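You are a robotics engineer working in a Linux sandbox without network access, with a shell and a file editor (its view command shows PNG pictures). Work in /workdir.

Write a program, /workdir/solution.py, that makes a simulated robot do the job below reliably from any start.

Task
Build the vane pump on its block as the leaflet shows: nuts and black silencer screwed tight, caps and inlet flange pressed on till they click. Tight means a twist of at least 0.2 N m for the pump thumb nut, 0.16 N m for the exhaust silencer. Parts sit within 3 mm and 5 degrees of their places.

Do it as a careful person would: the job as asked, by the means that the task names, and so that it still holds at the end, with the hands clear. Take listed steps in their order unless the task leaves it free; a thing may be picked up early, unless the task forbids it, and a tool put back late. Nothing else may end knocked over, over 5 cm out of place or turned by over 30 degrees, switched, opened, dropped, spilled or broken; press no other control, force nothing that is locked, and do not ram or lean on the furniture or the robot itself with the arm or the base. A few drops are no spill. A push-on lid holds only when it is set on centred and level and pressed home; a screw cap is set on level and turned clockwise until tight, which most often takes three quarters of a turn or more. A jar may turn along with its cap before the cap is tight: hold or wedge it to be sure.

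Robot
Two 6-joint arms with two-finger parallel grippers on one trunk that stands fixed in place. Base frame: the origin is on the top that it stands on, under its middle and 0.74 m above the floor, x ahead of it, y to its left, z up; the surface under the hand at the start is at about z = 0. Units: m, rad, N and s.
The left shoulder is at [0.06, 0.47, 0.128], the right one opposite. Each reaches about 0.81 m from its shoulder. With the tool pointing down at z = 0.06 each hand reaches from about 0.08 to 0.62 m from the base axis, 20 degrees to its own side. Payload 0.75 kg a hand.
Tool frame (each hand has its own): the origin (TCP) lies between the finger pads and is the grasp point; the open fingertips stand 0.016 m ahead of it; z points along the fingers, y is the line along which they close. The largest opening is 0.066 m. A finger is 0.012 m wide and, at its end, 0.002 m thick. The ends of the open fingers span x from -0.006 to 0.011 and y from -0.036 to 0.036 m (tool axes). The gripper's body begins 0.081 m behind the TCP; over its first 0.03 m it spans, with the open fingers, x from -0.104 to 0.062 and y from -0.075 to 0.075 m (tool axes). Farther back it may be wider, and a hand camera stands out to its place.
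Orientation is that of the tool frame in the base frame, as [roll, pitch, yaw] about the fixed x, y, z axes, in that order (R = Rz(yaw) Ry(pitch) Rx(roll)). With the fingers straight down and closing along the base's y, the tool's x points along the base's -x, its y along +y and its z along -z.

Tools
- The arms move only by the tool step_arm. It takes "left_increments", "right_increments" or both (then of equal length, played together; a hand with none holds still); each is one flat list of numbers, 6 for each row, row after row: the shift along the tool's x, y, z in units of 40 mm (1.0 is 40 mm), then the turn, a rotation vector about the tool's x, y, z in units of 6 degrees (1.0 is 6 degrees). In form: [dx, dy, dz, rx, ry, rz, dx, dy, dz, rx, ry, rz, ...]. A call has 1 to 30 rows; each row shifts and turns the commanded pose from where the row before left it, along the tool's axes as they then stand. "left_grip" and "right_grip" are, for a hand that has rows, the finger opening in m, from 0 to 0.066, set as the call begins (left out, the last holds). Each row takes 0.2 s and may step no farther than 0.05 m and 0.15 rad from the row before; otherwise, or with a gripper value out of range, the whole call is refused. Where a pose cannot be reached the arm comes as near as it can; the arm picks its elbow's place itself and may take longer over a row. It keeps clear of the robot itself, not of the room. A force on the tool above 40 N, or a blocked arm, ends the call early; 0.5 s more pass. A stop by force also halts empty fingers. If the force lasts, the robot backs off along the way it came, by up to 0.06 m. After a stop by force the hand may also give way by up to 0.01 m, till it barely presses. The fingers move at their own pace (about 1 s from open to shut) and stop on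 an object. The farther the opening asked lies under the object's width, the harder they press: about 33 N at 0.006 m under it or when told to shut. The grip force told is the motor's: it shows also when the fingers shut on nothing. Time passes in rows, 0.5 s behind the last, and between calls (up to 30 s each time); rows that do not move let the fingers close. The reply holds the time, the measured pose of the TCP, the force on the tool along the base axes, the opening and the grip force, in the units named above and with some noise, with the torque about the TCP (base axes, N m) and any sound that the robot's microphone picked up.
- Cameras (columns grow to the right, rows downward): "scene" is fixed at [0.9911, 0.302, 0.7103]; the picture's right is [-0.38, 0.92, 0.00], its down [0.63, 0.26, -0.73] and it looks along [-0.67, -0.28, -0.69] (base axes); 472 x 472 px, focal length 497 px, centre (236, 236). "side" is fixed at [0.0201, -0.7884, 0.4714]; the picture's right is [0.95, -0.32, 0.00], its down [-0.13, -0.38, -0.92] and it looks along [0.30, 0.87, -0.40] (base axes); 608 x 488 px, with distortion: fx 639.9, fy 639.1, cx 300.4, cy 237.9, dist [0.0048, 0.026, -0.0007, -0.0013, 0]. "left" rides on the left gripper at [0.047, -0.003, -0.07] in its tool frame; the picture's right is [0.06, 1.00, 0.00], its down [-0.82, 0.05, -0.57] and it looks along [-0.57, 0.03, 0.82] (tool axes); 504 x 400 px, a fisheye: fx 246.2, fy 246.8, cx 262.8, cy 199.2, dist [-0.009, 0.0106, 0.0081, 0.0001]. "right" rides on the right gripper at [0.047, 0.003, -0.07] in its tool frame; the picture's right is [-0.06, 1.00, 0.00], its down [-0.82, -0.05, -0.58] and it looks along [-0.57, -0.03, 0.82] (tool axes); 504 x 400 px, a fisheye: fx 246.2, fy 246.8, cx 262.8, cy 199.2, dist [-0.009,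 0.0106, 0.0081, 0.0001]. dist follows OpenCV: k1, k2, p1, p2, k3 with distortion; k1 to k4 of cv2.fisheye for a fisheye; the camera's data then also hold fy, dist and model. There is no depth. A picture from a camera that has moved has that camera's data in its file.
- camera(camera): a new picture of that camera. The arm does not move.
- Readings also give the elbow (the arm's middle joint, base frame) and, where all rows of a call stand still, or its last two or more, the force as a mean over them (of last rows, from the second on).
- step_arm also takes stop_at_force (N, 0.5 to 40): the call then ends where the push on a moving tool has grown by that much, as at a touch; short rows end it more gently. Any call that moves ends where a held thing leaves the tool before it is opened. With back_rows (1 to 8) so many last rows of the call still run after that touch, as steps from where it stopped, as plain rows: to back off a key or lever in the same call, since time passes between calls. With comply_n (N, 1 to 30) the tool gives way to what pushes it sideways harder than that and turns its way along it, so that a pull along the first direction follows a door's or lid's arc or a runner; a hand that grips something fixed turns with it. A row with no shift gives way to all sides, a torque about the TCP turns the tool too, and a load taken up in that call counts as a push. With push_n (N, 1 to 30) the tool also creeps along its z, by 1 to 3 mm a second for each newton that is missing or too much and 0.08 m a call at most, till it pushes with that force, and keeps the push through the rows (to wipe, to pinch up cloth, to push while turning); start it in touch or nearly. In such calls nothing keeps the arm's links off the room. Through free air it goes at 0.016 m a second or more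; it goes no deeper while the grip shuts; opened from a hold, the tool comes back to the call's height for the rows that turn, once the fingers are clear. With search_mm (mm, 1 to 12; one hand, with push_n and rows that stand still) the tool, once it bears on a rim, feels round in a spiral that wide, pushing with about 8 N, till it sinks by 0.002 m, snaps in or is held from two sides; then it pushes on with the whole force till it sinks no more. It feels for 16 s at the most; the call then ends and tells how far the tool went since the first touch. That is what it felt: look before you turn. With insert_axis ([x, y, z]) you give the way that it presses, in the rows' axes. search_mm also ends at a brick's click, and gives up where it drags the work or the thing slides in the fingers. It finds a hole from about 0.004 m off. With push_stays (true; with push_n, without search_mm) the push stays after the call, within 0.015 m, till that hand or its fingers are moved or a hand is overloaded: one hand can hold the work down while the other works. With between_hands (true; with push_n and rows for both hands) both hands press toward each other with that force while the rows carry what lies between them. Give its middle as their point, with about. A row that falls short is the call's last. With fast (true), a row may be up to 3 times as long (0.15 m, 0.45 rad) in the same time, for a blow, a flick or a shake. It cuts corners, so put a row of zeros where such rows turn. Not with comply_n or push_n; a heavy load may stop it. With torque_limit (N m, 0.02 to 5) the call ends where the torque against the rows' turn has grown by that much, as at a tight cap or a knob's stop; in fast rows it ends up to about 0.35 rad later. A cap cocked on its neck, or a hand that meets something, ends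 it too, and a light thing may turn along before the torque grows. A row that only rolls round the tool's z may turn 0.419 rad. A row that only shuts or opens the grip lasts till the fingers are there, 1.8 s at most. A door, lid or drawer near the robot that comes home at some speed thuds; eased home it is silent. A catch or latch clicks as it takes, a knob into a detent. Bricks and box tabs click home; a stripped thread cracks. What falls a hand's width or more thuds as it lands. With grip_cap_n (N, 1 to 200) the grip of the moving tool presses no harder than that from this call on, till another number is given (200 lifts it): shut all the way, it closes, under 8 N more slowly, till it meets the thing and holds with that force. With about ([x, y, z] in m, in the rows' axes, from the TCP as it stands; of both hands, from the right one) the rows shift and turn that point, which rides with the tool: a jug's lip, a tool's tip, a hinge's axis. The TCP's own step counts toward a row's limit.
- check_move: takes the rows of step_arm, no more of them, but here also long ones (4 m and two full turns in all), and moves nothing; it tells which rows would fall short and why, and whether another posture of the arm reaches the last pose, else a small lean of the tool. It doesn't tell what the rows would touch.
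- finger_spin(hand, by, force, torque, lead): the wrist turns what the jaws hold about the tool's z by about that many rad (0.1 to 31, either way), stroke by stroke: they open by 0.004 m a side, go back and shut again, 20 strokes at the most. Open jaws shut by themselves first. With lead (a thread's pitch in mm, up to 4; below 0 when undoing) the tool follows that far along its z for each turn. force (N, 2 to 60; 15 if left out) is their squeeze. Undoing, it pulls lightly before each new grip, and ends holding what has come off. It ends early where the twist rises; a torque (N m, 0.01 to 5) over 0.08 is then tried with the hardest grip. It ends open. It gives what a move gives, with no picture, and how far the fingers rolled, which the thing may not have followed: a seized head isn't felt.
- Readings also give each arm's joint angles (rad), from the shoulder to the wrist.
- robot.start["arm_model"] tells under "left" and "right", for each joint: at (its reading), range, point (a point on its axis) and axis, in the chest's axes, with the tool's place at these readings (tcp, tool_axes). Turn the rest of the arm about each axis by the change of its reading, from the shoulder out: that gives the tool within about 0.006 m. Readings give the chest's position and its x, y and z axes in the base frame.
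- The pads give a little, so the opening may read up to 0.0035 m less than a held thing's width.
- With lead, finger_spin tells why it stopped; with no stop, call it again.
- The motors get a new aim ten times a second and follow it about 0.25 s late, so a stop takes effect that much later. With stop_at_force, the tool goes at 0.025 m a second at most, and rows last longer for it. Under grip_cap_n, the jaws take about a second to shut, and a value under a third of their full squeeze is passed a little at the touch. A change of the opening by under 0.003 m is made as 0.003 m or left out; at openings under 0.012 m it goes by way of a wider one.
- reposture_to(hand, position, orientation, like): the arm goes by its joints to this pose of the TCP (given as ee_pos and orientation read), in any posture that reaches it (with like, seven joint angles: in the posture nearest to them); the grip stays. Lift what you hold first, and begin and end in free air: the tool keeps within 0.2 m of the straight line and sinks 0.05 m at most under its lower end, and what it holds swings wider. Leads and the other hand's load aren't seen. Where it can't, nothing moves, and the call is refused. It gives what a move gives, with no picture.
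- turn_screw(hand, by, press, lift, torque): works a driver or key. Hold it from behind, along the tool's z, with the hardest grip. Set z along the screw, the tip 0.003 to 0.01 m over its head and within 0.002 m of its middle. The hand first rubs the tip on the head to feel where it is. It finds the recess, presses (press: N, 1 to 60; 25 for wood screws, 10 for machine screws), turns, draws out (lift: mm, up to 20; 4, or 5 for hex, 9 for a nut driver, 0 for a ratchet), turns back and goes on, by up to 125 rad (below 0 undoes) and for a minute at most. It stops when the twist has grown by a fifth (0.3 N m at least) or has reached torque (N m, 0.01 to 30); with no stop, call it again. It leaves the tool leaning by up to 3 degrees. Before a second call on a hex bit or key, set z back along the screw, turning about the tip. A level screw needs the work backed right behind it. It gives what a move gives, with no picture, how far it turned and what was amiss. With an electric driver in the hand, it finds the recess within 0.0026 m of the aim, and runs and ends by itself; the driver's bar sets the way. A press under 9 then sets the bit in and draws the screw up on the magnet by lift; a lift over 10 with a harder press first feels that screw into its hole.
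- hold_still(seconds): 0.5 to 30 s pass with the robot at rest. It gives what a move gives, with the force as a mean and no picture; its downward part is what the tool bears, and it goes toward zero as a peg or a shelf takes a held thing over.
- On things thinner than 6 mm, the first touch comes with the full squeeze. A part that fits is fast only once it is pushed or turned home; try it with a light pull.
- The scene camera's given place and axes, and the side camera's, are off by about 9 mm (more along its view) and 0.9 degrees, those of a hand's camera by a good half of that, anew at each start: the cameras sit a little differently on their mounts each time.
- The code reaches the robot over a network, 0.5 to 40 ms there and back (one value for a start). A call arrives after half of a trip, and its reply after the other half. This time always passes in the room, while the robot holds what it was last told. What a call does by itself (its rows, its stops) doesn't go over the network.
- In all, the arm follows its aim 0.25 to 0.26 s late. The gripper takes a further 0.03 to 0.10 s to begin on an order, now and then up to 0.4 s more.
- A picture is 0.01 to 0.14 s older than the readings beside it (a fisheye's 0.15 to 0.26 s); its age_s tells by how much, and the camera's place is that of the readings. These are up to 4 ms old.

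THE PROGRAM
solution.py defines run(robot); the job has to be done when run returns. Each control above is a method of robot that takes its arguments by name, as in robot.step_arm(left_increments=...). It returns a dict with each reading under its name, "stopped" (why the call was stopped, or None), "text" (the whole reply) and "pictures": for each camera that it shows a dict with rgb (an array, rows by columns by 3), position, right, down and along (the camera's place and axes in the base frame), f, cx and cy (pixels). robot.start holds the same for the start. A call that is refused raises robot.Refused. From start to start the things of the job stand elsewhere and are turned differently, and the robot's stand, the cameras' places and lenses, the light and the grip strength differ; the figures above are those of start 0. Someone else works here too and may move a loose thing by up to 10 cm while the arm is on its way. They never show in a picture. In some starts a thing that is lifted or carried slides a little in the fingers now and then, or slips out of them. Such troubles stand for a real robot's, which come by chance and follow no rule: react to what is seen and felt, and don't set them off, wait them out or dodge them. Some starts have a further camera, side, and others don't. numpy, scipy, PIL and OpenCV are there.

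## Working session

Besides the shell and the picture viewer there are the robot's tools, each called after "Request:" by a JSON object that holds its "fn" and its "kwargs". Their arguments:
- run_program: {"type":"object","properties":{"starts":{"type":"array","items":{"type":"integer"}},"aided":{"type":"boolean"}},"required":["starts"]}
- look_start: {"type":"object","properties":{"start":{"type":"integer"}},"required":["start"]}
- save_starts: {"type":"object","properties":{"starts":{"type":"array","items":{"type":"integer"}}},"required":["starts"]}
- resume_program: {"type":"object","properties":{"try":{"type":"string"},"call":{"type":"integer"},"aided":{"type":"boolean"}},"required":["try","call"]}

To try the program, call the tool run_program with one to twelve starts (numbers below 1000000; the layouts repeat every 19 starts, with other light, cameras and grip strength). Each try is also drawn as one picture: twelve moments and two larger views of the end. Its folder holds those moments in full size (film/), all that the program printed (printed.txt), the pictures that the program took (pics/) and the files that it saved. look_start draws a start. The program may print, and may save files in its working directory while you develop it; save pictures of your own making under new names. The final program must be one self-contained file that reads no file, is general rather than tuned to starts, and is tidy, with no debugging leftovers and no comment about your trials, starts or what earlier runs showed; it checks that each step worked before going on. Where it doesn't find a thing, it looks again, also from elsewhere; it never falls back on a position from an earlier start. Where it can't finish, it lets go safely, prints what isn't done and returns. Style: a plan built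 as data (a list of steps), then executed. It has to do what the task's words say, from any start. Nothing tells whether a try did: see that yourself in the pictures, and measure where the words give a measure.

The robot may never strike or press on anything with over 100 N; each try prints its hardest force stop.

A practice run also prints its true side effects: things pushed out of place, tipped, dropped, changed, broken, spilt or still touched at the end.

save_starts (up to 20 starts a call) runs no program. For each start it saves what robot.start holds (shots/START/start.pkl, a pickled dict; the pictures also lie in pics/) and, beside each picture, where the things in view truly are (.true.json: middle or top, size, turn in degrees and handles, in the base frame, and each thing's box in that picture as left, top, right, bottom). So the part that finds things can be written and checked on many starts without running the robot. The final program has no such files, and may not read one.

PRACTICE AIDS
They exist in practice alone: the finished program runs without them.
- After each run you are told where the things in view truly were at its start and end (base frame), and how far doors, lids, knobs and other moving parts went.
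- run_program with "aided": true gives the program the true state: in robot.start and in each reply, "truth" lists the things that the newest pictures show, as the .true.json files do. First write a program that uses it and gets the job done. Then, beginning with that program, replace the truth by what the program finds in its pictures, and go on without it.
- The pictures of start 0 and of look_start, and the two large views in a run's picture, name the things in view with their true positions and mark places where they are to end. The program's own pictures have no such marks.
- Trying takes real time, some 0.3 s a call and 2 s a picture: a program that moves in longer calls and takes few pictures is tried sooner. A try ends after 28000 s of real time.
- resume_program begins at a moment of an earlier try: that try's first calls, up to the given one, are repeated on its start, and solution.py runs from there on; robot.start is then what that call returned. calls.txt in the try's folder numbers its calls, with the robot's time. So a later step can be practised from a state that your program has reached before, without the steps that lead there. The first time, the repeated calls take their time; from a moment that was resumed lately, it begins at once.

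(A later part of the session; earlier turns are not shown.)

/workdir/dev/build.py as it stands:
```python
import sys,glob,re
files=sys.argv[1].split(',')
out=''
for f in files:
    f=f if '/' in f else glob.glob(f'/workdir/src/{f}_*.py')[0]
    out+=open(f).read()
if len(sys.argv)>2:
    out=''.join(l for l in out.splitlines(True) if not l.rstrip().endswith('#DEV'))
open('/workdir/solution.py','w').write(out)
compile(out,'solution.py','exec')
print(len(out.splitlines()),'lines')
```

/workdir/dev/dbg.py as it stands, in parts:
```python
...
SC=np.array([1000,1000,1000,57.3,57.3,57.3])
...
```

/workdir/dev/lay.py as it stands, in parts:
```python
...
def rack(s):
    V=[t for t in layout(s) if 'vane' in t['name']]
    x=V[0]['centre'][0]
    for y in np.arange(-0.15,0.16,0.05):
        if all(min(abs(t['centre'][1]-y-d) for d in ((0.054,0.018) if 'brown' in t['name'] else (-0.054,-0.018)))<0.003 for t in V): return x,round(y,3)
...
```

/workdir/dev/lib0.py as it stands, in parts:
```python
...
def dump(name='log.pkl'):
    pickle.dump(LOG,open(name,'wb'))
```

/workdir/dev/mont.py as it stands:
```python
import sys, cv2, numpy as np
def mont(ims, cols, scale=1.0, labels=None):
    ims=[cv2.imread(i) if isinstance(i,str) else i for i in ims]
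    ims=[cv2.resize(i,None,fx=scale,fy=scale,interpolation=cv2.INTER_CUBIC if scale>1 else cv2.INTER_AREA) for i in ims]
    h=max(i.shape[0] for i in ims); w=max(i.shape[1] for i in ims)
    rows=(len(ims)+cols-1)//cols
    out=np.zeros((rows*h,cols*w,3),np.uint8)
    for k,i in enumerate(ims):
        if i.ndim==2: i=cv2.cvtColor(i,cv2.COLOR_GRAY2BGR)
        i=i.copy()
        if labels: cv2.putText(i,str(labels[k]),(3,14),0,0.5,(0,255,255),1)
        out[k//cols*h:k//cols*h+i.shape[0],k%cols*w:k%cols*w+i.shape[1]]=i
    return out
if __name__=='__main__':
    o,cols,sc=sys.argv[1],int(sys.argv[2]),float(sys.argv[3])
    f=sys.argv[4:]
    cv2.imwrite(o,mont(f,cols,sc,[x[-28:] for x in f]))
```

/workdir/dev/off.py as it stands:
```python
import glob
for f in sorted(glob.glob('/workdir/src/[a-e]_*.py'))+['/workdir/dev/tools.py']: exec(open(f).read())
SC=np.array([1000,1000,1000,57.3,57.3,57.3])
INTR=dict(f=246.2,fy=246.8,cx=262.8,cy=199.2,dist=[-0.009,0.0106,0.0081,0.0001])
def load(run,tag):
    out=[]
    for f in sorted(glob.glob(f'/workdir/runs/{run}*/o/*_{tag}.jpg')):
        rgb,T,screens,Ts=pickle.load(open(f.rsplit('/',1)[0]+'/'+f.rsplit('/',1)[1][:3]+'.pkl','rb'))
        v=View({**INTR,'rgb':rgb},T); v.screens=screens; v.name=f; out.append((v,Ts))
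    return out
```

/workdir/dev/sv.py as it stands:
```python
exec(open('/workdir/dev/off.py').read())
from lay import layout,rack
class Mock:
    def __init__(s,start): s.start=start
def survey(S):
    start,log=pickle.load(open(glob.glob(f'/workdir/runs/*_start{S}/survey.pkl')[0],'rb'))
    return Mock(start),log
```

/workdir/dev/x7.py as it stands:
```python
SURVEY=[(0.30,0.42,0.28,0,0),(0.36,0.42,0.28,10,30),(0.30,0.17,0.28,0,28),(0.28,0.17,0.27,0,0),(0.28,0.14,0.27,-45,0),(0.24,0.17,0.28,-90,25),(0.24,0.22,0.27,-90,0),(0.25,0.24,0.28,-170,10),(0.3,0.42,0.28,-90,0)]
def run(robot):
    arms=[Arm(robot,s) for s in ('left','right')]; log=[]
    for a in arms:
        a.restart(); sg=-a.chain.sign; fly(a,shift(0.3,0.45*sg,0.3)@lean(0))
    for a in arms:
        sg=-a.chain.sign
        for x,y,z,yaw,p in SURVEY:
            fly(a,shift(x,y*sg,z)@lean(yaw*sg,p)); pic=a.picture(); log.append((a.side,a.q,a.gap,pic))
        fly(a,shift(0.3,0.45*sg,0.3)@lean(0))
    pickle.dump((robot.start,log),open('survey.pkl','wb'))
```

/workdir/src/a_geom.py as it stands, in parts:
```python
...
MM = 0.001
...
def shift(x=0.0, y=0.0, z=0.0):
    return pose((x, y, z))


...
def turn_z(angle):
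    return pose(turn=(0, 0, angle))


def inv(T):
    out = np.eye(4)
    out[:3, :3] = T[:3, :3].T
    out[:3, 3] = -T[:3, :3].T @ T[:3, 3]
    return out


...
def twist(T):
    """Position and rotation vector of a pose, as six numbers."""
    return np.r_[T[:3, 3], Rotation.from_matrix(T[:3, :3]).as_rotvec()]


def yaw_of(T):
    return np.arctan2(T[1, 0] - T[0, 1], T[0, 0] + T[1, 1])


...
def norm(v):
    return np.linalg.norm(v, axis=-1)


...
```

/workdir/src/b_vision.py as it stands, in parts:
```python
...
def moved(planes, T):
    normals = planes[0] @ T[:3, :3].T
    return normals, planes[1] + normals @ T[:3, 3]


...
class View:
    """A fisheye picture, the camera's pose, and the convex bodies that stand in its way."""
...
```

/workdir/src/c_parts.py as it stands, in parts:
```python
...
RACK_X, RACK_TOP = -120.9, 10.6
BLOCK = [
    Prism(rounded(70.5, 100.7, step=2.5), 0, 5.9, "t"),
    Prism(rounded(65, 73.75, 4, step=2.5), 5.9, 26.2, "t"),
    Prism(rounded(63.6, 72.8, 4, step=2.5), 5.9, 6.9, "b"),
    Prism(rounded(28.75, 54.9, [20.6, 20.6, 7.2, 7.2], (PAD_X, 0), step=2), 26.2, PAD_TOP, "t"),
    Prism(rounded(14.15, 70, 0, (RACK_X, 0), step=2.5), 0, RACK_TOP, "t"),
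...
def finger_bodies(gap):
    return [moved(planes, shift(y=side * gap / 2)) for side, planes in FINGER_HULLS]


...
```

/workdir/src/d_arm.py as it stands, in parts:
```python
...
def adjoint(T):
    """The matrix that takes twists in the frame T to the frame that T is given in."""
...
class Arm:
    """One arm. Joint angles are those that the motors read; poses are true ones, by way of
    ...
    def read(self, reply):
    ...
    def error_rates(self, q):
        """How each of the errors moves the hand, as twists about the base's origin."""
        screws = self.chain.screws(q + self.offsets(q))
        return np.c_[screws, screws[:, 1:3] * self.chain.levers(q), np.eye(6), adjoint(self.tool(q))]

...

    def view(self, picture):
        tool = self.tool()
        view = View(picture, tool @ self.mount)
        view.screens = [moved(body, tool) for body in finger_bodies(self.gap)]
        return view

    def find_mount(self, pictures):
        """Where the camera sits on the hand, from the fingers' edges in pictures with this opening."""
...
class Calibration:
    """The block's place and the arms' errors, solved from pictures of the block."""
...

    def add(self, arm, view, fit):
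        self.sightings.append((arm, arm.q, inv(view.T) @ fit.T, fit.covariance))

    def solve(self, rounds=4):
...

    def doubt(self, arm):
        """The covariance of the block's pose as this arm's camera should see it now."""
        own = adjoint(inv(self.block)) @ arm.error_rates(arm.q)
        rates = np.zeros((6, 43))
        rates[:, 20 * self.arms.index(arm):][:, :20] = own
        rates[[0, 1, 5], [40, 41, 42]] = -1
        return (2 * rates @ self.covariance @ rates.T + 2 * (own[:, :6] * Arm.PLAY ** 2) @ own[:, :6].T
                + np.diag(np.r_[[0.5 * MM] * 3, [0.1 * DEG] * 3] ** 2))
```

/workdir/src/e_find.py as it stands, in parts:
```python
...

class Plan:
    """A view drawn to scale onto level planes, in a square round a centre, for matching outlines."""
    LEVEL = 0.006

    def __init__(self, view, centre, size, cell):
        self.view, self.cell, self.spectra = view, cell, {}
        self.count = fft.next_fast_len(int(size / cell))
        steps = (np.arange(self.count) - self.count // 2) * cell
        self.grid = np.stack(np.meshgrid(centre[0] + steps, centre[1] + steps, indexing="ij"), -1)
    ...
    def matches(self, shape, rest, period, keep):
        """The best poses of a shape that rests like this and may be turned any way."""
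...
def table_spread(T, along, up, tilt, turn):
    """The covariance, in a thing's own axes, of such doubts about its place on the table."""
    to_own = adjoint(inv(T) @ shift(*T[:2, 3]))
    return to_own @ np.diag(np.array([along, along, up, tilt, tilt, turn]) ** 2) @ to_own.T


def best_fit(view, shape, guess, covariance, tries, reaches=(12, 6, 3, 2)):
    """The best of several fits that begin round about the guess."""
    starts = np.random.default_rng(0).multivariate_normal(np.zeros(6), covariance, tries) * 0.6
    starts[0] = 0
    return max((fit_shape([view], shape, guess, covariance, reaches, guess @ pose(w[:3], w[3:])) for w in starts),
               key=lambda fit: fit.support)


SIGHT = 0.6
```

```bash
cd /workdir; cat dev/tools.py dev/so.py dev/p4.py; ls runs | tr '\n' ' '; ls start0/pics; python3 -c "
import json
d=json.load(open('shots/0/pics/000_scene.true.json')) if __import__('os').path.exists('shots/0/pics/000_scene.true.json') else None
print(json.dumps(d)[:6000])
"; ls shots/0 shots/0/pics
```

```text
import pickle,sys,glob
sys.path.insert(0,'/workdir/dev')
from mont import mont
np.set_printoptions(precision=3,suppress=True,linewidth=170)
def given(pic):
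    T=np.eye(4); T[:3,:3]=Rotation.from_matrix(np.array([pic['right'],pic['down'],pic['along']]).T).as_matrix(); T[:3,3]=pic['position']; return T
def readT(r,s):
    T=np.eye(4); T[:3,:3]=Rotation.from_euler('xyz',r[s+'_orientation']).as_matrix(); T[:3,3]=r[s+'_ee_pos']; return T
def overlay(view,items,scale=3,crop=None,pad=15):
    im=cv2.resize(view.rgb[:,:,::-1],None,fx=scale,fy=scale,interpolation=cv2.INTER_CUBIC); allp=[]
    for k,(shape,T) in enumerate(items):
        pts,tg,piece,w,seen=visible_edges(shape,apply(inv(T),view.T[:3,3]))
        P=apply(T,pts[seen]); P=P[view.sees(P)]
        uv=view.project(P); allp.append(uv)
        for u in (uv+0.5)*scale-0.5: cv2.circle(im,(int(u[0]*16),int(u[1]*16)),10,[(0,0,255),(0,255,0),(255,0,255),(255,255,0)][k%4],-1,cv2.LINE_AA,4)
    if crop=='auto':
        a=np.concatenate(allp)
        if len(a)==0: return im
        lo=np.maximum(a.min(0)-pad,0).astype(int); hi=(a.max(0)+pad).astype(int); crop=(*lo,*hi)
    if crop: im=im[crop[1]*scale:crop[3]*scale,crop[0]*scale:crop[2]*scale]
    return im
def pics(run): return [l for l in pickle.load(open(f'/workdir/runs/{run}/log.pkl','rb')) if l[0]=='pic']
class DView(View):
    "offline view: fingers masked by darkness"
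    def __init__(s,pic,T):
        super().__init__(pic,T)
        d=(cv2.GaussianBlur(s.rgb.max(2),(0,0),1)<0.45*np.percentile(s.rgb.max(2),70)).astype(np.uint8)
        d=cv2.morphologyEx(d,cv2.MORPH_OPEN,np.ones((5,5),np.uint8))
        n,lab,st,_=cv2.connectedComponentsWithStats(d)
        big=np.isin(lab,[i for i in range(1,n) if st[i,4]>7000]).astype(np.uint8)
        s.mask=cv2.dilate(big,np.ones((11,11),np.uint8))
    def sees(s,pts,margin=1.5*MM):
        ok=super().sees(pts,margin); uv=s.project(pts[ok]).astype(int); ok[ok]=s.mask[uv[:,1],uv[:,0]]==0
        return ok
def bundle(make,d,keys,views,Ts,spread,reaches=(4,3,2,2,2),dprior=3.0,guess=None):
    d=dict(d); Ts=list(Ts); nk=len(keys); guess=guess or list(Ts)
    for reach in reaches:
        shape=make(d); alts=[make({**d,k:d[k]+1e-4}) for k in keys]
        data=[]
        for v,T in zip(views,Ts):
            e=Edges(v,shape,T,reach+1); eye=apply(inv(T),v.T[:3,3])
            if not e.count: data.append(None); continue
            cols=[]
            for a in alts:
                pts=np.concatenate([r[0] for pr in a for r in pr.lines(eye)])
                n0=sum(len(r[0]) for pr in shape for r in pr.lines(eye)) if not cols else n0
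                if len(pts)!=n0: cols.append(np.zeros(len(e.index))); continue
                cols.append(np.clip(((v.project(apply(T,pts[e.index]))-e.pixels)*e.normals).sum(1)/1e-4,-20,20))
            data.append((np.c_[e.mean(np.array(cols).T),e.rates],e.weight,*e.peaks()))
        x=np.zeros(nk+6*len(views))
        for width in np.geomspace(0.6*reach,max(0.2*reach,0.5),8):
            H=np.diag(np.r_[np.full(nk,dprior**-2.),np.tile(np.array(spread)**-2.,len(views))]); b=np.zeros(len(x)); rs=[]
            for i,D in enumerate(data):
                if D is None: continue
                J,w,place,credit=D; ix=np.r_[:nk,nk+6*i:nk+6*i+6]
                b[ix[nk:]]-=twist(inv(guess[i])@Ts[i])*np.array(spread)**-2.
                r=place-(J@x[ix])[:,None]; m=credit*np.exp(-0.5*(r/width)**2)
                bel=w[:,None]*m*credit/(m.sum(1,keepdims=True)+0.1)/(0.4+width)**2
                H[np.ix_(ix,ix)]+=(J.T*bel.sum(1))@J; b[ix]+=J.T@(bel*place).sum(1); rs.append((m.max(1)*w).sum()/w.sum())
            x=np.linalg.solve(H,b)
        for k,dx in zip(keys,x): d[k]+=dx
        Ts=[T@pose(x[nk+6*i:][:3],x[nk+6*i+3:][:3]) for i,T in enumerate(Ts)]
    sd=np.sqrt(np.diag(np.linalg.inv(H)))[:nk]
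    print(' '.join(f'{k}={d[k]:.2f}({s:.2f})' for k,s in zip(keys,sd))); print('scores',np.round(rs,2))
    return d,Ts
def multistart(v,shape,T0,spread,n=12,rng=np.random.default_rng(0),reaches=(10,6,3,2)):
    fs=[]
    for k in range(n):
        w=rng.normal(size=6)*np.array(spread)*0.6*(k>0)
        fs.append(fit_shape([v],shape,T0,spread,reaches,start=T0@pose(w[:3],w[3:])))
    return max(fs,key=lambda f:f.support)
import cv2,sys,glob
sys.path.insert(0,'/workdir/dev')
from mont import mont
run,sel,cols,sc=sys.argv[1],sys.argv[2],int(sys.argv[3]),float(sys.argv[4])
run=glob.glob(f'/workdir/runs/{run}*')[0]
idx=eval(f'list(range(1000))[{sel}]') if ':' in sel else eval(f'[{sel}]')
crop=eval(sys.argv[5]) if len(sys.argv)>5 else None
fs=[f for i in idx for f in glob.glob(f'{run}/o/{i:03d}_*.jpg')]
ims=[cv2.imread(f) for f in fs]
if crop: ims=[i[2*crop[1]:2*crop[3],2*crop[0]:2*crop[2]] for i in ims]
cv2.imwrite('/workdir/v/a.png',mont([i.copy() for i in ims],cols,sc,[f.split('/')[-1][:-4] for f in fs]))
exec(open('/workdir/dev/off.py').read())
D=load('012','orbB'); V=[v for v,_ in D]; Ts=[t[0] for _,t in D]
for v in V: v.screens=v.screens[:4]
def make(d):
    g=type('D',(),d); c=(PAD_X+g.ox,SHAFT_Y+g.oy)
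    S=[p for k,p in enumerate(BLOCK) if k not in(3,5,6,7,9)]
    S+=[Prism(flatted(g.shr,g.shf,(PAD_X,6)),g.top,g.shz,'s'),Prism(flatted(g.shr2,g.shf2,(PAD_X,6)),g.shz,g.shz2,'t')]
    S+=[Prism(circle(2.9,(PAD_X,y)),64,103.5,'s') for y in (42,-42)]
    S+=[Prism(circle(g.r,c),g.top,g.top,'th',3)]
    for s in (1,-1):
        o=rounded((24-g.si)/2,g.sw,0,(s*(24+g.si)/2,0),step=1); o=o[np.abs(o[:,0])<0.0176]+[c[0]*MM,c[1]*MM,0,0]
        S.append(Prism(o,34,g.top,'th',3))
    p=(PAD_X+g.px,g.py)
    S+=[Prism(rounded(g.hx,g.hy,[g.r1,g.r1,g.r2,g.r2],p),34,g.st,'ts',2),Prism(circle(g.bore,(p[0],p[1]+g.by)),34,g.st,'th',3)]
    S+=[Prism(circle(g.hole,(p[0],p[1]+y)),34,g.st,'th',3) for y in (42,-42)]
    return S
d=dict(ox=0,oy=0,r=18.5,top=64,si=7.65,sw=2.38,shr=5.9,shf=3.9,shz=116.5,shr2=4,shf2=2.7,shz2=119.3,px=0,py=0,hx=28,hy=54,r1=20,r2=6,st=64,bore=22.5,by=9,hole=3.6)
d,Ts=bundle(make,d,[k for k in d if k!='shz'],V,Ts,[.02]*3+[.1]*3,reaches=(3,3,2,2,2))
ims=[]
for v,T in zip(V,Ts):
    c=v.project(apply(T,[0.029,0,0.07])).astype(int); ims.append(overlay(v,[(make(d),T)],4,(max(c[0]-60,0),max(c[1]-60,0),c[0]+60,c[1]+60)))
cv2.imwrite('v/a.png',mont(ims,4,1))
002_start6 003_start0 004_start0 005_start5 006_start5 007_start4 007_start5 008_start0 009_start0 010_start0 011_start0 012_start0 013_start0 014_start0 015_start0 016_start0 017_start0 018_start100 018_start101 018_start102 018_start103 018_start104 018_start105 018_start106 018_start107 018_start108 018_start109 000_left.json
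000_left.png
000_right.json
000_right.png
000_scene.json
000_scene.png
000_side.json
000_side.png
{"time_s": 0.0, "things": [{"name": "tall rotor", "centre": [0.231, 0.293, 0.015], "size": [0.036, 0.036, 0.03], "yaw": -158.0, "tilt": 0, "foot_top_z": [0.0, 0.03], "box": [368, 237, 390, 260]}, {"name": "tall stator", "centre": [0.141, 0.097, 0.015], "size": [0.108, 0.056, 0.03], "yaw": -82.0, "tilt": 0, "foot_top_z": [0.0, 0.03], "box": [271, 181, 323, 213]}, {"name": "dividing plate", "centre": [0.441, 0.218, 0.005], "size": [0.108, 0.056, 0.01], "yaw": 93.0, "tilt": 0, "foot_top_z": [0.0, 0.01], "box": [280, 299, 345, 341]}, {"name": "short rotor", "centre": [0.236, -0.108, 0.01], "size": [0.036, 0.036, 0.02], "yaw": -94.0, "tilt": 0, "foot_top_z": [0.0, 0.02], "box": [186, 192, 203, 210]}, {"name": "short stator", "centre": [0.48, -0.156, 0.01], "size": [0.108, 0.056, 0.02], "yaw": -164.0, "tilt": 0, "foot_top_z": [0.0, 0.02], "box": [93, 245, 137, 295]}, {"name": "end plate", "centre": [0.288, -0.252, 0.006], "size": [0.108, 0.056, 0.012], "yaw": 28.0, "tilt": 0, "foot_top_z": [0.0, 0.012], "box": [110, 182, 140, 218]}, {"name": "brown vane", "centre": [0.24, 0.104, 0.019], "size": [0.004, 0.013, 0.029], "yaw": -90.0, "tilt": 0, "foot_top_z": [0.004, 0.033], "box": [284, 217, 289, 230]}, {"name": "brown vane", "centre": [0.24, 0.068, 0.019], "size": [0.004, 0.013, 0.029], "yaw": -90.0, "tilt": 0, "foot_top_z": [0.004, 0.033], "box": [268, 213, 272, 226]}, {"name": "black vane", "centre": [0.24, 0.032, 0.014], "size": [0.004, 0.013, 0.019], "yaw": -90.0, "tilt": 0, "foot_top_z": [0.004, 0.023]}, {"name": "black vane", "centre": [0.24, -0.004, 0.014], "size": [0.004, 0.013, 0.019], "yaw": -90.0, "tilt": 0, "foot_top_z": [0.004, 0.023]}, {"name": "pump thumb nut", "centre":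 [0.388, -0.211, 0.009], "size": [0.026, 0.026, 0.018], "yaw": -166.0, "tilt": 0, "foot_top_z": [0.0, 0.018], "box": [110, 224, 123, 237]}, {"name": "pump thumb nut", "centre": [0.321, -0.16, 0.009], "size": [0.026, 0.026, 0.018], "yaw": -79.0, "tilt": 0, "foot_top_z": [0.0, 0.018], "box": [148, 211, 161, 224]}, {"name": "shaft cap", "centre": [0.41, -0.283, 0.009], "size": [0.022, 0.022, 0.017], "yaw": -96.0, "tilt": 0, "foot_top_z": [0.0, 0.017], "box": [75, 223, 87, 235]}, {"name": "inlet flange", "centre": [0.264, 0.212, 0.015], "size": [0.03, 0.03, 0.03], "yaw": 2.0, "tilt": 0, "foot_top_z": [0.0, 0.03], "box": [327, 237, 343, 257]}, {"name": "ballast cap", "centre": [0.643, 0.255, 0.009], "size": [0.02, 0.02, 0.018], "yaw": 42.0, "tilt": 0, "foot_top_z": [0.0, 0.018], "box": [289, 420, 304, 438]}, {"name": "exhaust silencer", "centre": [0.521, -0.073, 0.016], "size": [0.032, 0.032, 0.04], "yaw": 153.0, "tilt": 90, "foot_top_z": [0.0, 0.032], "box": [128, 285, 154, 309]}]}
shots/0:
pics
start.pkl

shots/0/pics:
000_left.json
000_left.png
000_left.true.json
000_right.json
000_right.png
000_right.true.json
000_scene.json
000_scene.png
000_scene.true.json
000_side.json
000_side.png
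000_side.true.json
```

View /workdir/start0/pics/000_scene.png

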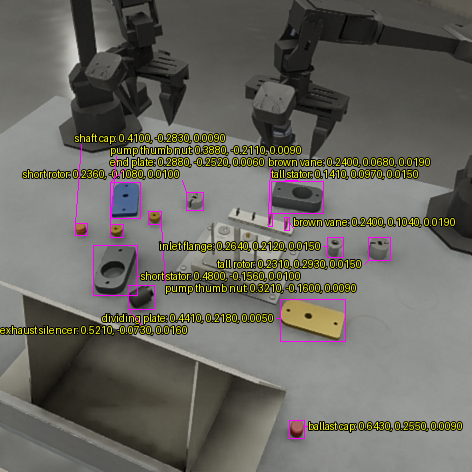

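```bash
cd /workdir; python3 - <<'E'
import re
s=open('src/e_find.py').read()
s=s.replace('class Plan:','class Chart:').replace('\n\nSIGHT = 0.6\n','').replace('class Chart:','SIGHT = 0.6\n\n\nclass Chart:')
open('src/e_find.py','w').write(s.rstrip()+'\n')
s=open('src/d_arm.py').read()
s=s.replace('''    def view(self, picture):
        tool = self.tool()
        view = View(picture, tool @ self.mount)
        view.screens = [moved(body, tool) for body in finger_bodies(self.gap)]
        return view
''','''    def view(self, picture, q=None):
        tool = self.tool(q)
        view = View(picture, tool @ self.mount)
        view.screens = [moved(body, tool) for body in finger_bodies(self.gap)]
        return view
''')
s=s.replace('''    def add(self, arm, view, fit):
        self.sightings.append((arm, arm.q, inv(view.T) @ fit.T, fit.covariance))
''','''    def add(self, arm, q, view, fit):
        self.sightings.append((arm, q, inv(view.T) @ fit.T, fit.covariance))
''')
s=s.replace('''    def doubt(self, arm):
        """The covariance of the block's pose as this arm's camera should see it now."""
        own = adjoint(inv(self.block)) @ arm.error_rates(arm.q)
''','''    def doubt(self, arm, q):
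        """The covariance of the block's pose as this arm's camera should see it from these joint angles."""
        own = adjoint(inv(self.block)) @ arm.error_rates(q)
''')
open('src/d_arm.py','w').write(s)
E
cat > dev/sv2.py <<'E'
exec(open('/workdir/dev/sv.py').read())
import time
def calibrate(S,verbose=False):
    r,log=survey(S); arms=[Arm(r,s) for s in ('left','right')]; A={a.side:a for a in arms}
    for a in arms: a.find_mount([l[3] for l in log if l[0]==a.side][:9:4])
    shots=[(A[s],q,p) for s,q,g,p in log]
    sights=[]
    for a,q,p in shots:
        v=a.view(p,q)
        if abs(v.T[1,3])>0.3: continue
        m=Chart(v,(0.3,0),0.9,0.004).matches(BLOCK[:5],np.eye(4),2*np.pi,2)
        fs=[best_fit(v,BLOCK,T,table_spread(T,.008,.012,.05,.05),3) for sc,T in m]
        if fs:
            f=max(fs,key=lambda f:f.support)
            if f.score>0.45 and f.share>0.4: sights.append((a,q,v,f))
    best=max(sights,key=lambda s:s[3].support)[3].T
    cal=Calibration(arms,shift(*best[:2,3])@turn_z(yaw_of(best)))
    for a,q,v,f in sights:
        d=twist(inv(best)@f.T)
        if norm(d[:3])<0.07 and norm(d[3:])<0.3: cal.add(a,q,v,f)
    n0=len(cal.sightings); cal.solve(8); sc=[]
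    fits=[]
    for a,q,p in shots:
        v=a.view(p,q); f=best_fit(v,BLOCK,cal.block,cal.doubt(a,q),3,(8,4,2,2)); sc.append((round(f.score,2),round(f.share,1)))
        if f.score>0.45 and f.share>0.25: fits.append((a,q,v,f))
    cal.sightings=[]
    for x in fits: cal.add(*x)
    cal.solve()
    rx,ry=rack(S%19)
    print(S,n0,len(fits),twist(inv(shift(rx-RACK_X*MM,ry))@cal.block)*SC,[s[0] for s in sc])
    return cal,[a.view(p,q) for a,q,p in shots]
if __name__=='__main__':
  for S in map(int,sys.argv[1:]):
    t=time.time(); cal,views=calibrate(S); print(time.time()-t)
    pickle.dump((cal.block,[(v.rgb,v.T,v.screens,v.focal,v.centre,v.dist) for v in views]),open(f'/workdir/dev/sv_{S}.pkl','wb'))
E
export OMP_NUM_THREADS=1 OPENBLAS_NUM_THREADS=1; (python3 dev/sv2.py 100 101 102 103 104 > /tmp/a.txt 2>&1 & python3 dev/sv2.py 105 106 107 108 109 > /tmp/b.txt 2>&1; wait); sed 's/np.float64//g; s/[()]//g' /tmp/a.txt /tmp/b.txt
python3 dev/build.py a,b,c,d,dev/dbg.py,dev/x0.py,dev/x7.py
```

```text
100 10 15 [-0.095  1.455  0.     0.     0.    -0.03 ] [0.72, 0.0, 0.73, 0.71, 0.71, 0.63, 0.58, 0.69, 0.65, 0.79, 0.0, 0.65, 0.65, 0.67, 0.62, 0.6, 0.71, 0.59]
10.199017524719238
101 11 15 [-7.431  3.32   0.     0.     0.     0.864] [0.65, 0.0, 0.63, 0.66, 0.64, 0.66, 0.59, 0.71, 0.6, 0.88, 0.0, 0.68, 0.64, 0.63, 0.63, 0.6, 0.65, 0.63]
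10.059326648712158
102 11 16 [4.025 1.36  0.    0.    0.    0.196] [0.73, 0.0, 0.64, 0.67, 0.62, 0.64, 0.64, 0.65, 0.6, 0.69, 0.0, 0.65, 0.67, 0.66, 0.67, 0.66, 0.63, 0.62]
9.673215389251709
103 12 16 [ 3.513 -0.619  0.     0.     0.     0.198] [0.8, 0.64, 0.72, 0.72, 0.69, 0.73, 0.74, 0.72, 0.68, 0.68, 0.0, 0.65, 0.69, 0.62, 0.67, 0.64, 0.65, 0.6]
9.394712924957275
104 10 16 [-6.168  0.046  0.     0.     0.     0.121] [0.63, 0.0, 0.55, 0.58, 0.53, 0.61, 0.57, 0.55, 0.49, 0.72, 0.0, 0.68, 0.74, 0.68, 0.72, 0.69, 0.74, 0.66]
9.285411357879639
105 10 15 [ 0.472  0.891  0.     0.     0.    -0.147] [0.77, 0.0, 0.75, 0.7, 0.66, 0.69, 0.67, 0.74, 0.59, 0.62, 0.0, 0.64, 0.63, 0.63, 0.63, 0.61, 0.7, 0.61]
9.686542272567749
106 12 16 [4.931 0.716 0.    0.    0.    0.252] [0.78, 0.0, 0.68, 0.75, 0.64, 0.69, 0.66, 0.71, 0.58, 0.68, 0.6, 0.61, 0.65, 0.62, 0.68, 0.68, 0.7, 0.58]
9.85846471786499
107 10 13 [ 0.414 -0.776  0.     0.     0.    -0.05 ] [0.57, 0.0, 0.59, 0.58, 0.62, 0.59, 0.59, 0.69, 0.57, 0.76, 0.0, 0.76, 0.59, 0.7, 0.6, 0.59, 0.62, 0.56]
9.845694541931152
108 10 15 [-3.632  0.635  0.     0.     0.     0.397] [0.71, 0.0, 0.57, 0.61, 0.63, 0.6, 0.6, 0.62, 0.55, 0.78, 0.0, 0.71, 0.68, 0.7, 0.66, 0.65, 0.75, 0.67]
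9.381909370422363
109 9 12 [-2.313 -1.607  0.     0.     0.     0.181] [0.77, 0.0, 0.0, 0.65, 0.72, 0.61, 0.59, 0.64, 0.59, 0.69, 0.0, 0.0, 0.72, 0.76, 0.68, 0.66, 0.73, 0.63]
9.031935691833496
879 lines
```

Request:
{"fn": "run_program", "kwargs": {"starts": [110,111,112,113,114,115,116,117,118], "aided": true}}

```text
start 110: the program ran to its end; ended at 77 s after 42 calls; force stops 0; side effects: none; picture: runs/019_start110/film.png
truly, at the start (base frame, m): tall rotor middle [0.178, 0.258, 0.015], turned 104.0 degrees; tall stator middle [0.364, 0.149, 0.015], turned -72.0 degrees; dividing plate middle [0.445, 0.327, 0.005], turned 94.0 degrees; short rotor middle [0.199, -0.284, 0.01], turned 36.0 degrees; short stator middle [0.297, -0.39, 0.01], turned 163.0 degrees; end plate middle [0.333, -0.264, 0.006], turned -134.0 degrees; brown vane middle [0.24, 0.004, 0.019], turned -90.0 degrees; brown vane middle [0.24, -0.032, 0.019], turned -90.0 degrees; black vane middle [0.24, -0.068, 0.014], turned -90.0 degrees; black vane middle [0.24, -0.104, 0.014], turned -90.0 degrees; pump thumb nut middle [0.439, -0.403, 0.009], turned 67.0 degrees; pump thumb nut middle [0.468, -0.321, 0.009], turned 86.0 degrees; shaft cap middle [0.472, -0.097, 0.009], turned 97.0 degrees; inlet flange middle [0.481, 0.238, 0.015], turned -13.0 degrees; ballast cap middle [0.26, 0.106, 0.009], turned -80.0 degrees; exhaust silencer middle [0.187, 0.065, 0.016], turned -162.0 degrees
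truly, at the end (base frame, m): tall rotor middle [0.178, 0.258, 0.015], turned 104.0 degrees; tall stator middle [0.364, 0.149, 0.015], turned -72.0 degrees; dividing plate middle [0.445, 0.327, 0.005], turned 94.0 degrees; short rotor middle [0.199, -0.284, 0.01], turned 36.0 degrees; short stator middle [0.297, -0.39, 0.01], turned 163.0 degrees; end plate middle [0.333, -0.264, 0.006], turned -134.0 degrees; brown vane middle [0.24, 0.004, 0.019], turned -90.0 degrees; brown vane middle [0.24, -0.032, 0.019], turned -90.0 degrees; black vane middle [0.24, -0.068, 0.014], turned -90.0 degrees; black vane middle [0.24, -0.104, 0.014], turned -90.0 degrees; pump thumb nut middle [0.439, -0.403, 0.009], turned 67.0 degrees; pump thumb nut middle [0.468, -0.321, 0.009], turned 86.0 degrees; shaft cap middle [0.472, -0.097, 0.009], turned 97.0 degrees; inlet flange middle [0.481, 0.238, 0.015], turned -13.0 degrees; ballast cap middle [0.26, 0.106, 0.009], turned -80.0 degrees; exhaust silencer middle [0.187, 0.065, 0.016], turned -162.0 degrees

start 111: the program ran to its end; ended at 77 s after 42 calls; force stops 0; side effects: none; picture: runs/019_start111/film.png
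truly, at the start (base frame, m): tall rotor middle [0.224, 0.382, 0.015], turned 163.0 degrees; tall stator middle [0.217, 0.202, 0.015], turned 170.0 degrees; dividing plate middle [0.356, 0.453, 0.005], turned 67.0 degrees; short rotor middle [0.446, -0.322, 0.01], turned 10.0 degrees; short stator middle [0.276, -0.348, 0.01], turned 175.0 degrees; end plate middle [0.294, -0.214, 0.006], turned 172.0 degrees; brown vane middle [0.19, 0.104, 0.019], turned -90.0 degrees; brown vane middle [0.19, 0.068, 0.019], turned -90.0 degrees; black vane middle [0.19, 0.032, 0.014], turned -90.0 degrees; black vane middle [0.19, -0.004, 0.014], turned -90.0 degrees; pump thumb nut middle [0.355, 0.231, 0.009], turned 80.0 degrees; pump thumb nut middle [0.44, 0.176, 0.009], turned 47.0 degrees; shaft cap middle [0.403, -0.097, 0.009], turned -116.0 degrees; inlet flange middle [0.396, 0.284, 0.015], turned -7.0 degrees; ballast cap middle [0.391, 0.178, 0.009], turned 153.0 degrees; exhaust silencer middle [0.123, 0.05, 0.016], turned 152.0 degrees
truly, at the end (base frame, m): tall rotor middle [0.224, 0.382, 0.015], turned 163.0 degrees; tall stator middle [0.217, 0.202, 0.015], turned 170.0 degrees; dividing plate middle [0.356, 0.453, 0.005], turned 67.0 degrees; short rotor middle [0.446, -0.322, 0.01], turned 10.0 degrees; short stator middle [0.276, -0.348, 0.01], turned 175.0 degrees; end plate middle [0.294, -0.214, 0.006], turned 172.0 degrees; brown vane middle [0.19, 0.104, 0.019], turned -90.0 degrees; brown vane middle [0.19, 0.068, 0.019], turned -90.0 degrees; black vane middle [0.19, 0.032, 0.014], turned -90.0 degrees; black vane middle [0.19, -0.004, 0.014], turned -90.0 degrees; pump thumb nut middle [0.355, 0.231, 0.009], turned 80.0 degrees; pump thumb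 nut middle [0.44, 0.176, 0.009], turned 47.0 degrees; shaft cap middle [0.403, -0.097, 0.009], turned -116.0 degrees; inlet flange middle [0.396, 0.284, 0.015], turned -7.0 degrees; ballast cap middle [0.391, 0.178, 0.009], turned 153.0 degrees; exhaust silencer middle [0.123, 0.05, 0.016], turned 152.0 degrees

start 112: the program ran to its end; ended at 75 s after 42 calls; force stops 0; side effects: none; picture: runs/019_start112/film.png
truly, at the start (base frame, m): tall rotor middle [0.457, 0.031, 0.015], turned 177.0 degrees; tall stator middle [0.227, 0.392, 0.015], turned 155.0 degrees; dividing plate middle [0.091, 0.167, 0.005], turned -139.0 degrees; short rotor middle [0.353, -0.207, 0.01], turned 50.0 degrees; short stator middle [0.22, -0.193, 0.01], turned 113.0 degrees; end plate middle [0.473, -0.346, 0.006], turned -35.0 degrees; brown vane middle [0.24, 0.104, 0.019], turned -90.0 degrees; brown vane middle [0.24, 0.068, 0.019], turned -90.0 degrees; black vane middle [0.24, 0.032, 0.014], turned -90.0 degrees; black vane middle [0.24, -0.004, 0.014], turned -90.0 degrees; pump thumb nut middle [0.435, -0.261, 0.009], turned -72.0 degrees; pump thumb nut middle [0.503, 0.122, 0.009], turned 31.0 degrees; shaft cap middle [0.592, -0.212, 0.009], turned -168.0 degrees; inlet flange middle [0.424, 0.418, 0.015], turned 95.0 degrees; ballast cap middle [0.226, 0.205, 0.009], turned 91.0 degrees; exhaust silencer middle [0.518, -0.027, 0.016], turned -153.0 degrees
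truly, at the end (base frame, m): tall rotor middle [0.457, 0.031, 0.015], turned 177.0 degrees; tall stator middle [0.227, 0.392, 0.015], turned 155.0 degrees; dividing plate middle [0.091, 0.167, 0.005], turned -139.0 degrees; short rotor middle [0.353, -0.207, 0.01], turned 50.0 degrees; short stator middle [0.22, -0.193, 0.01], turned 113.0 degrees; end plate middle [0.473, -0.346, 0.006], turned -35.0 degrees; brown vane middle [0.24, 0.104, 0.019], turned -90.0 degrees; brown vane middle [0.24, 0.068, 0.019], turned -90.0 degrees; black vane middle [0.24, 0.032, 0.014], turned -90.0 degrees; black vane middle [0.24, -0.004, 0.014], turned -90.0 degrees; pump thumb nut middle [0.435, -0.261, 0.009], turned -72.0 degrees; pump thumb nut middle [0.503, 0.122, 0.009], turned 31.0 degrees; shaft cap middle [0.592, -0.212, 0.009], turned -168.0 degrees; inlet flange middle [0.424, 0.418, 0.015], turned 95.0 degrees; ballast cap middle [0.226, 0.205, 0.009], turned 91.0 degrees; exhaust silencer middle [0.518, -0.027, 0.016], turned -153.0 degrees

start 113: the program ran to its end; ended at 76 s after 42 calls; force stops 0; side effects: none; picture: runs/019_start113/film.png
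truly, at the start (base frame, m): tall rotor middle [0.372, 0.188, 0.015], turned 94.0 degrees; tall stator middle [0.181, 0.246, 0.015], turned 94.0 degrees; dividing plate middle [-0.002, 0.167, 0.005], turned -121.0 degrees; short rotor middle [0.073, -0.07, 0.01], turned 130.0 degrees; short stator middle [0.112, -0.277, 0.01], turned -69.0 degrees; end plate middle [0.391, -0.326, 0.006], turned 140.0 degrees; brown vane middle [0.14, 0.104, 0.019], turned -90.0 degrees; brown vane middle [0.14, 0.068, 0.019], turned -90.0 degrees; black vane middle [0.14, 0.032, 0.014], turned -90.0 degrees; black vane middle [0.14, -0.004, 0.014], turned -90.0 degrees; pump thumb nut middle [0.41, -0.038, 0.009], turned 2.0 degrees; pump thumb nut middle [0.242, -0.152, 0.009], turned -34.0 degrees; shaft cap middle [0.196, -0.165, 0.009], turned 83.0 degrees; inlet flange middle [0.263, 0.243, 0.015], turned 100.0 degrees; ballast cap middle [0.121, 0.156, 0.009], turned -145.0 degrees; exhaust silencer middle [0.391, 0.1, 0.016], turned 148.0 degrees
truly, at the end (base frame, m): tall rotor middle [0.372, 0.188, 0.015], turned 94.0 degrees; tall stator middle [0.181, 0.246, 0.015], turned 94.0 degrees; dividing plate middle [-0.002, 0.167, 0.005], turned -121.0 degrees; short rotor middle [0.073, -0.07, 0.01], turned 130.0 degrees; short stator middle [0.112, -0.277, 0.01], turned -69.0 degrees; end plate middle [0.391, -0.326, 0.006], turned 140.0 degrees; brown vane middle [0.14, 0.104, 0.019], turned -90.0 degrees; brown vane middle [0.14, 0.068, 0.019], turned -90.0 degrees; black vane middle [0.14, 0.032, 0.014], turned -90.0 degrees; black vane middle [0.14, -0.004, 0.014], turned -90.0 degrees; pump thumb nut middle [0.41, -0.038, 0.009], turned 2.0 degrees; pump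 thumb nut middle [0.242, -0.152, 0.009], turned -34.0 degrees; shaft cap middle [0.196, -0.165, 0.009], turned 83.0 degrees; inlet flange middle [0.263, 0.243, 0.015], turned 100.0 degrees; ballast cap middle [0.121, 0.156, 0.009], turned -145.0 degrees; exhaust silencer middle [0.391, 0.1, 0.016], turned 148.0 degrees

start 114: the program ran to its end; ended at 76 s after 42 calls; force stops 0; side effects: none; picture: runs/019_start114/film.png
truly, at the start (base frame, m): tall rotor middle [0.231, 0.293, 0.015], turned -158.0 degrees; tall stator middle [0.141, 0.097, 0.015], turned -82.0 degrees; dividing plate middle [0.441, 0.218, 0.005], turned 93.0 degrees; short rotor middle [0.236, -0.108, 0.01], turned -94.0 degrees; short stator middle [0.48, -0.156, 0.01], turned -164.0 degrees; end plate middle [0.288, -0.252, 0.006], turned 28.0 degrees; brown vane middle [0.24, 0.104, 0.019], turned -90.0 degrees; brown vane middle [0.24, 0.068, 0.019], turned -90.0 degrees; black vane middle [0.24, 0.032, 0.014], turned -90.0 degrees; black vane middle [0.24, -0.004, 0.014], turned -90.0 degrees; pump thumb nut middle [0.388, -0.211, 0.009], turned -166.0 degrees; pump thumb nut middle [0.321, -0.16, 0.009], turned -79.0 degrees; shaft cap middle [0.41, -0.283, 0.009], turned -96.0 degrees; inlet flange middle [0.264, 0.212, 0.015], turned 2.0 degrees; ballast cap middle [0.643, 0.255, 0.009], turned 42.0 degrees; exhaust silencer middle [0.521, -0.073, 0.016], turned 153.0 degrees
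truly, at the end (base frame, m): tall rotor middle [0.231, 0.293, 0.015], turned -158.0 degrees; tall stator middle [0.141, 0.097, 0.015], turned -82.0 degrees; dividing plate middle [0.441, 0.218, 0.005], turned 93.0 degrees; short rotor middle [0.236, -0.108, 0.01], turned -94.0 degrees; short stator middle [0.48, -0.156, 0.01], turned -164.0 degrees; end plate middle [0.288, -0.252, 0.006], turned 28.0 degrees; brown vane middle [0.24, 0.104, 0.019], turned -90.0 degrees; brown vane middle [0.24, 0.068, 0.019], turned -90.0 degrees; black vane middle [0.24, 0.032, 0.014], turned -90.0 degrees; black vane middle [0.24, -0.004, 0.014], turned -90.0 degrees; pump thumb nut middle [0.388, -0.211, 0.009], turned -166.0 degrees; pump thumb nut middle [0.321, -0.16, 0.009], turned -79.0 degrees; shaft cap middle [0.41, -0.283, 0.009], turned -96.0 degrees; inlet flange middle [0.264, 0.212, 0.015], turned 2.0 degrees; ballast cap middle [0.643, 0.255, 0.009], turned 42.0 degrees; exhaust silencer middle [0.521, -0.073, 0.016], turned 153.0 degrees

start 115: the program ran to its end; ended at 77 s after 42 calls; force stops 0; side effects: none; picture: runs/019_start115/film.png
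truly, at the start (base frame, m): tall rotor middle [0.338, 0.205, 0.015], turned -25.0 degrees; tall stator middle [0.153, 0.325, 0.015], turned 48.0 degrees; dividing plate middle [0.388, 0.31, 0.005], turned 138.0 degrees; short rotor middle [0.185, -0.291, 0.01], turned -118.0 degrees; short stator middle [0.419, -0.181, 0.01], turned -123.0 degrees; end plate middle [0.255, -0.117, 0.006], turned 79.0 degrees; brown vane middle [0.19, 0.104, 0.019], turned -90.0 degrees; brown vane middle [0.19, 0.068, 0.019], turned -90.0 degrees; black vane middle [0.19, 0.032, 0.014], turned -90.0 degrees; black vane middle [0.19, -0.004, 0.014], turned -90.0 degrees; pump thumb nut middle [0.264, 0.191, 0.009], turned -91.0 degrees; pump thumb nut middle [0.272, -0.227, 0.009], turned -166.0 degrees; shaft cap middle [0.085, -0.063, 0.009], turned 145.0 degrees; inlet flange middle [0.457, 0.112, 0.015], turned -90.0 degrees; ballast cap middle [0.322, 0.47, 0.009], turned 139.0 degrees; exhaust silencer middle [0.457, -0.077, 0.016], turned -127.0 degrees
truly, at the end (base frame, m): tall rotor middle [0.338, 0.205, 0.015], turned -25.0 degrees; tall stator middle [0.153, 0.325, 0.015], turned 48.0 degrees; dividing plate middle [0.388, 0.31, 0.005], turned 138.0 degrees; short rotor middle [0.185, -0.291, 0.01], turned -118.0 degrees; short stator middle [0.419, -0.181, 0.01], turned -123.0 degrees; end plate middle [0.255, -0.117, 0.006], turned 79.0 degrees; brown vane middle [0.19, 0.104, 0.019], turned -90.0 degrees; brown vane middle [0.19, 0.068, 0.019], turned -90.0 degrees; black vane middle [0.19, 0.032, 0.014], turned -90.0 degrees; black vane middle [0.19, -0.004, 0.014], turned -90.0 degrees; pump thumb nut middle [0.264, 0.191, 0.009], turned -91.0 degrees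; pump thumb nut middle [0.272, -0.227, 0.009], turned -166.0 degrees; shaft cap middle [0.085, -0.063, 0.009], turned 145.0 degrees; inlet flange middle [0.457, 0.112, 0.015], turned -90.0 degrees; ballast cap middle [0.322, 0.47, 0.009], turned 139.0 degrees; exhaust silencer middle [0.457, -0.077, 0.016], turned -127.0 degrees

start 116: the program ran to its end; ended at 76 s after 42 calls; force stops 0; side effects: none; picture: runs/019_start116/film.png
truly, at the start (base frame, m): tall rotor middle [0.199, 0.229, 0.015], turned 97.0 degrees; tall stator middle [0.48, 0.061, 0.015], turned 73.0 degrees; dividing plate middle [0.351, 0.36, 0.005], turned 127.0 degrees; short rotor middle [0.177, -0.001, 0.01], turned 116.0 degrees; short stator middle [0.247, -0.143, 0.01], turned 172.0 degrees; end plate middle [0.192, -0.268, 0.006], turned 17.0 degrees; brown vane middle [0.24, 0.104, 0.019], turned -90.0 degrees; brown vane middle [0.24, 0.068, 0.019], turned -90.0 degrees; black vane middle [0.24, 0.032, 0.014], turned -90.0 degrees; black vane middle [0.24, -0.004, 0.014], turned -90.0 degrees; pump thumb nut middle [0.395, -0.273, 0.009], turned 99.0 degrees; pump thumb nut middle [0.438, -0.366, 0.009], turned -109.0 degrees; shaft cap middle [0.342, -0.162, 0.009], turned 133.0 degrees; inlet flange middle [0.408, 0.254, 0.015], turned -82.0 degrees; ballast cap middle [0.53, 0.326, 0.009], turned -80.0 degrees; exhaust silencer middle [0.458, -0.103, 0.016], turned 122.0 degrees
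truly, at the end (base frame, m): tall rotor middle [0.199, 0.229, 0.015], turned 97.0 degrees; tall stator middle [0.48, 0.061, 0.015], turned 73.0 degrees; dividing plate middle [0.351, 0.36, 0.005], turned 127.0 degrees; short rotor middle [0.177, -0.001, 0.01], turned 116.0 degrees; short stator middle [0.247, -0.143, 0.01], turned 172.0 degrees; end plate middle [0.192, -0.268, 0.006], turned 17.0 degrees; brown vane middle [0.24, 0.104, 0.019], turned -90.0 degrees; brown vane middle [0.24, 0.068, 0.019], turned -90.0 degrees; black vane middle [0.24, 0.032, 0.014], turned -90.0 degrees; black vane middle [0.24, -0.004, 0.014], turned -90.0 degrees; pump thumb nut middle [0.395, -0.273, 0.009], turned 99.0 degrees; pump thumb nut middle [0.438, -0.366, 0.009], turned -109.0 degrees; shaft cap middle [0.342, -0.162, 0.009], turned 133.0 degrees; inlet flange middle [0.408, 0.254, 0.015], turned -82.0 degrees; ballast cap middle [0.53, 0.326, 0.009], turned -80.0 degrees; exhaust silencer middle [0.458, -0.103, 0.016], turned 122.0 degrees

start 117: the program ran to its end; ended at 75 s after 42 calls; force stops 0; side effects: none; picture: runs/019_start117/film.png
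truly, at the start (base frame, m): tall rotor middle [0.387, -0.05, 0.015], turned 57.0 degrees; tall stator middle [0.188, 0.248, 0.015], turned 98.0 degrees; dividing plate middle [0.316, 0.224, 0.005], turned -87.0 degrees; short rotor middle [0.29, -0.113, 0.01], turned -161.0 degrees; short stator middle [0.128, -0.29, 0.01], turned -147.0 degrees; end plate middle [0.158, -0.164, 0.006], turned 17.0 degrees; brown vane middle [0.14, 0.104, 0.019], turned -90.0 degrees; brown vane middle [0.14, 0.068, 0.019], turned -90.0 degrees; black vane middle [0.14, 0.032, 0.014], turned -90.0 degrees; black vane middle [0.14, -0.004, 0.014], turned -90.0 degrees; pump thumb nut middle [0.307, -0.312, 0.009], turned 92.0 degrees; pump thumb nut middle [0.381, 0.143, 0.009], turned -89.0 degrees; shaft cap middle [0.331, -0.165, 0.009], turned -169.0 degrees; inlet flange middle [0.5, 0.322, 0.015], turned 78.0 degrees; ballast cap middle [0.357, 0.349, 0.009], turned -145.0 degrees; exhaust silencer middle [0.391, 0.067, 0.016], turned 178.0 degrees
truly, at the end (base frame, m): tall rotor middle [0.387, -0.05, 0.015], turned 57.0 degrees; tall stator middle [0.188, 0.248, 0.015], turned 98.0 degrees; dividing plate middle [0.316, 0.224, 0.005], turned -87.0 degrees; short rotor middle [0.29, -0.113, 0.01], turned -161.0 degrees; short stator middle [0.128, -0.29, 0.01], turned -147.0 degrees; end plate middle [0.158, -0.164, 0.006], turned 17.0 degrees; brown vane middle [0.14, 0.104, 0.019], turned -90.0 degrees; brown vane middle [0.14, 0.068, 0.019], turned -90.0 degrees; black vane middle [0.14, 0.032, 0.014], turned -90.0 degrees; black vane middle [0.14, -0.004, 0.014], turned -90.0 degrees; pump thumb nut middle [0.307, -0.312, 0.009], turned 92.0 degrees; pump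 thumb nut middle [0.381, 0.143, 0.009], turned -89.0 degrees; shaft cap middle [0.331, -0.165, 0.009], turned -169.0 degrees; inlet flange middle [0.5, 0.322, 0.015], turned 78.0 degrees; ballast cap middle [0.357, 0.349, 0.009], turned -145.0 degrees; exhaust silencer middle [0.391, 0.067, 0.016], turned 178.0 degrees

start 118: the program ran to its end; ended at 74 s after 42 calls; force stops 0; side effects: none; picture: runs/019_start118/film.png
truly, at the start (base frame, m): tall rotor middle [0.341, 0.439, 0.015], turned 65.0 degrees; tall stator middle [0.059, 0.146, 0.015], turned 145.0 degrees; dividing plate middle [0.501, 0.431, 0.005], turned -137.0 degrees; short rotor middle [0.114, -0.02, 0.01], turned -89.0 degrees; short stator middle [0.307, -0.176, 0.01], turned -72.0 degrees; end plate middle [0.506, -0.215, 0.006], turned -65.0 degrees; brown vane middle [0.19, 0.154, 0.019], turned -90.0 degrees; brown vane middle [0.19, 0.118, 0.019], turned -90.0 degrees; black vane middle [0.19, 0.082, 0.014], turned -90.0 degrees; black vane middle [0.19, 0.046, 0.014], turned -90.0 degrees; pump thumb nut middle [0.448, 0.258, 0.009], turned 104.0 degrees; pump thumb nut middle [0.288, -0.064, 0.009], turned 72.0 degrees; shaft cap middle [0.395, -0.214, 0.009], turned -124.0 degrees; inlet flange middle [0.33, 0.284, 0.015], turned -82.0 degrees; ballast cap middle [0.116, 0.236, 0.009], turned 150.0 degrees; exhaust silencer middle [0.262, 0.264, 0.016], turned 44.0 degrees
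truly, at the end (base frame, m): tall rotor middle [0.341, 0.439, 0.015], turned 65.0 degrees; tall stator middle [0.059, 0.146, 0.015], turned 145.0 degrees; dividing plate middle [0.501, 0.431, 0.005], turned -137.0 degrees; short rotor middle [0.114, -0.02, 0.01], turned -89.0 degrees; short stator middle [0.307, -0.176, 0.01], turned -72.0 degrees; end plate middle [0.506, -0.215, 0.006], turned -65.0 degrees; brown vane middle [0.19, 0.154, 0.019], turned -90.0 degrees; brown vane middle [0.19, 0.118, 0.019], turned -90.0 degrees; black vane middle [0.19, 0.082, 0.014], turned -90.0 degrees; black vane middle [0.19, 0.046, 0.014], turned -90.0 degrees; pump thumb nut middle [0.448, 0.258, 0.009], turned 104.0 degrees; pump thumb nut middle [0.288, -0.064, 0.009], turned 72.0 degrees; shaft cap middle [0.395, -0.214, 0.009], turned -124.0 degrees; inlet flange middle [0.33, 0.284, 0.015], turned -82.0 degrees; ballast cap middle [0.116, 0.236, 0.009], turned 150.0 degrees; exhaust silencer middle [0.262, 0.264, 0.016], turned 44.0 degrees
```

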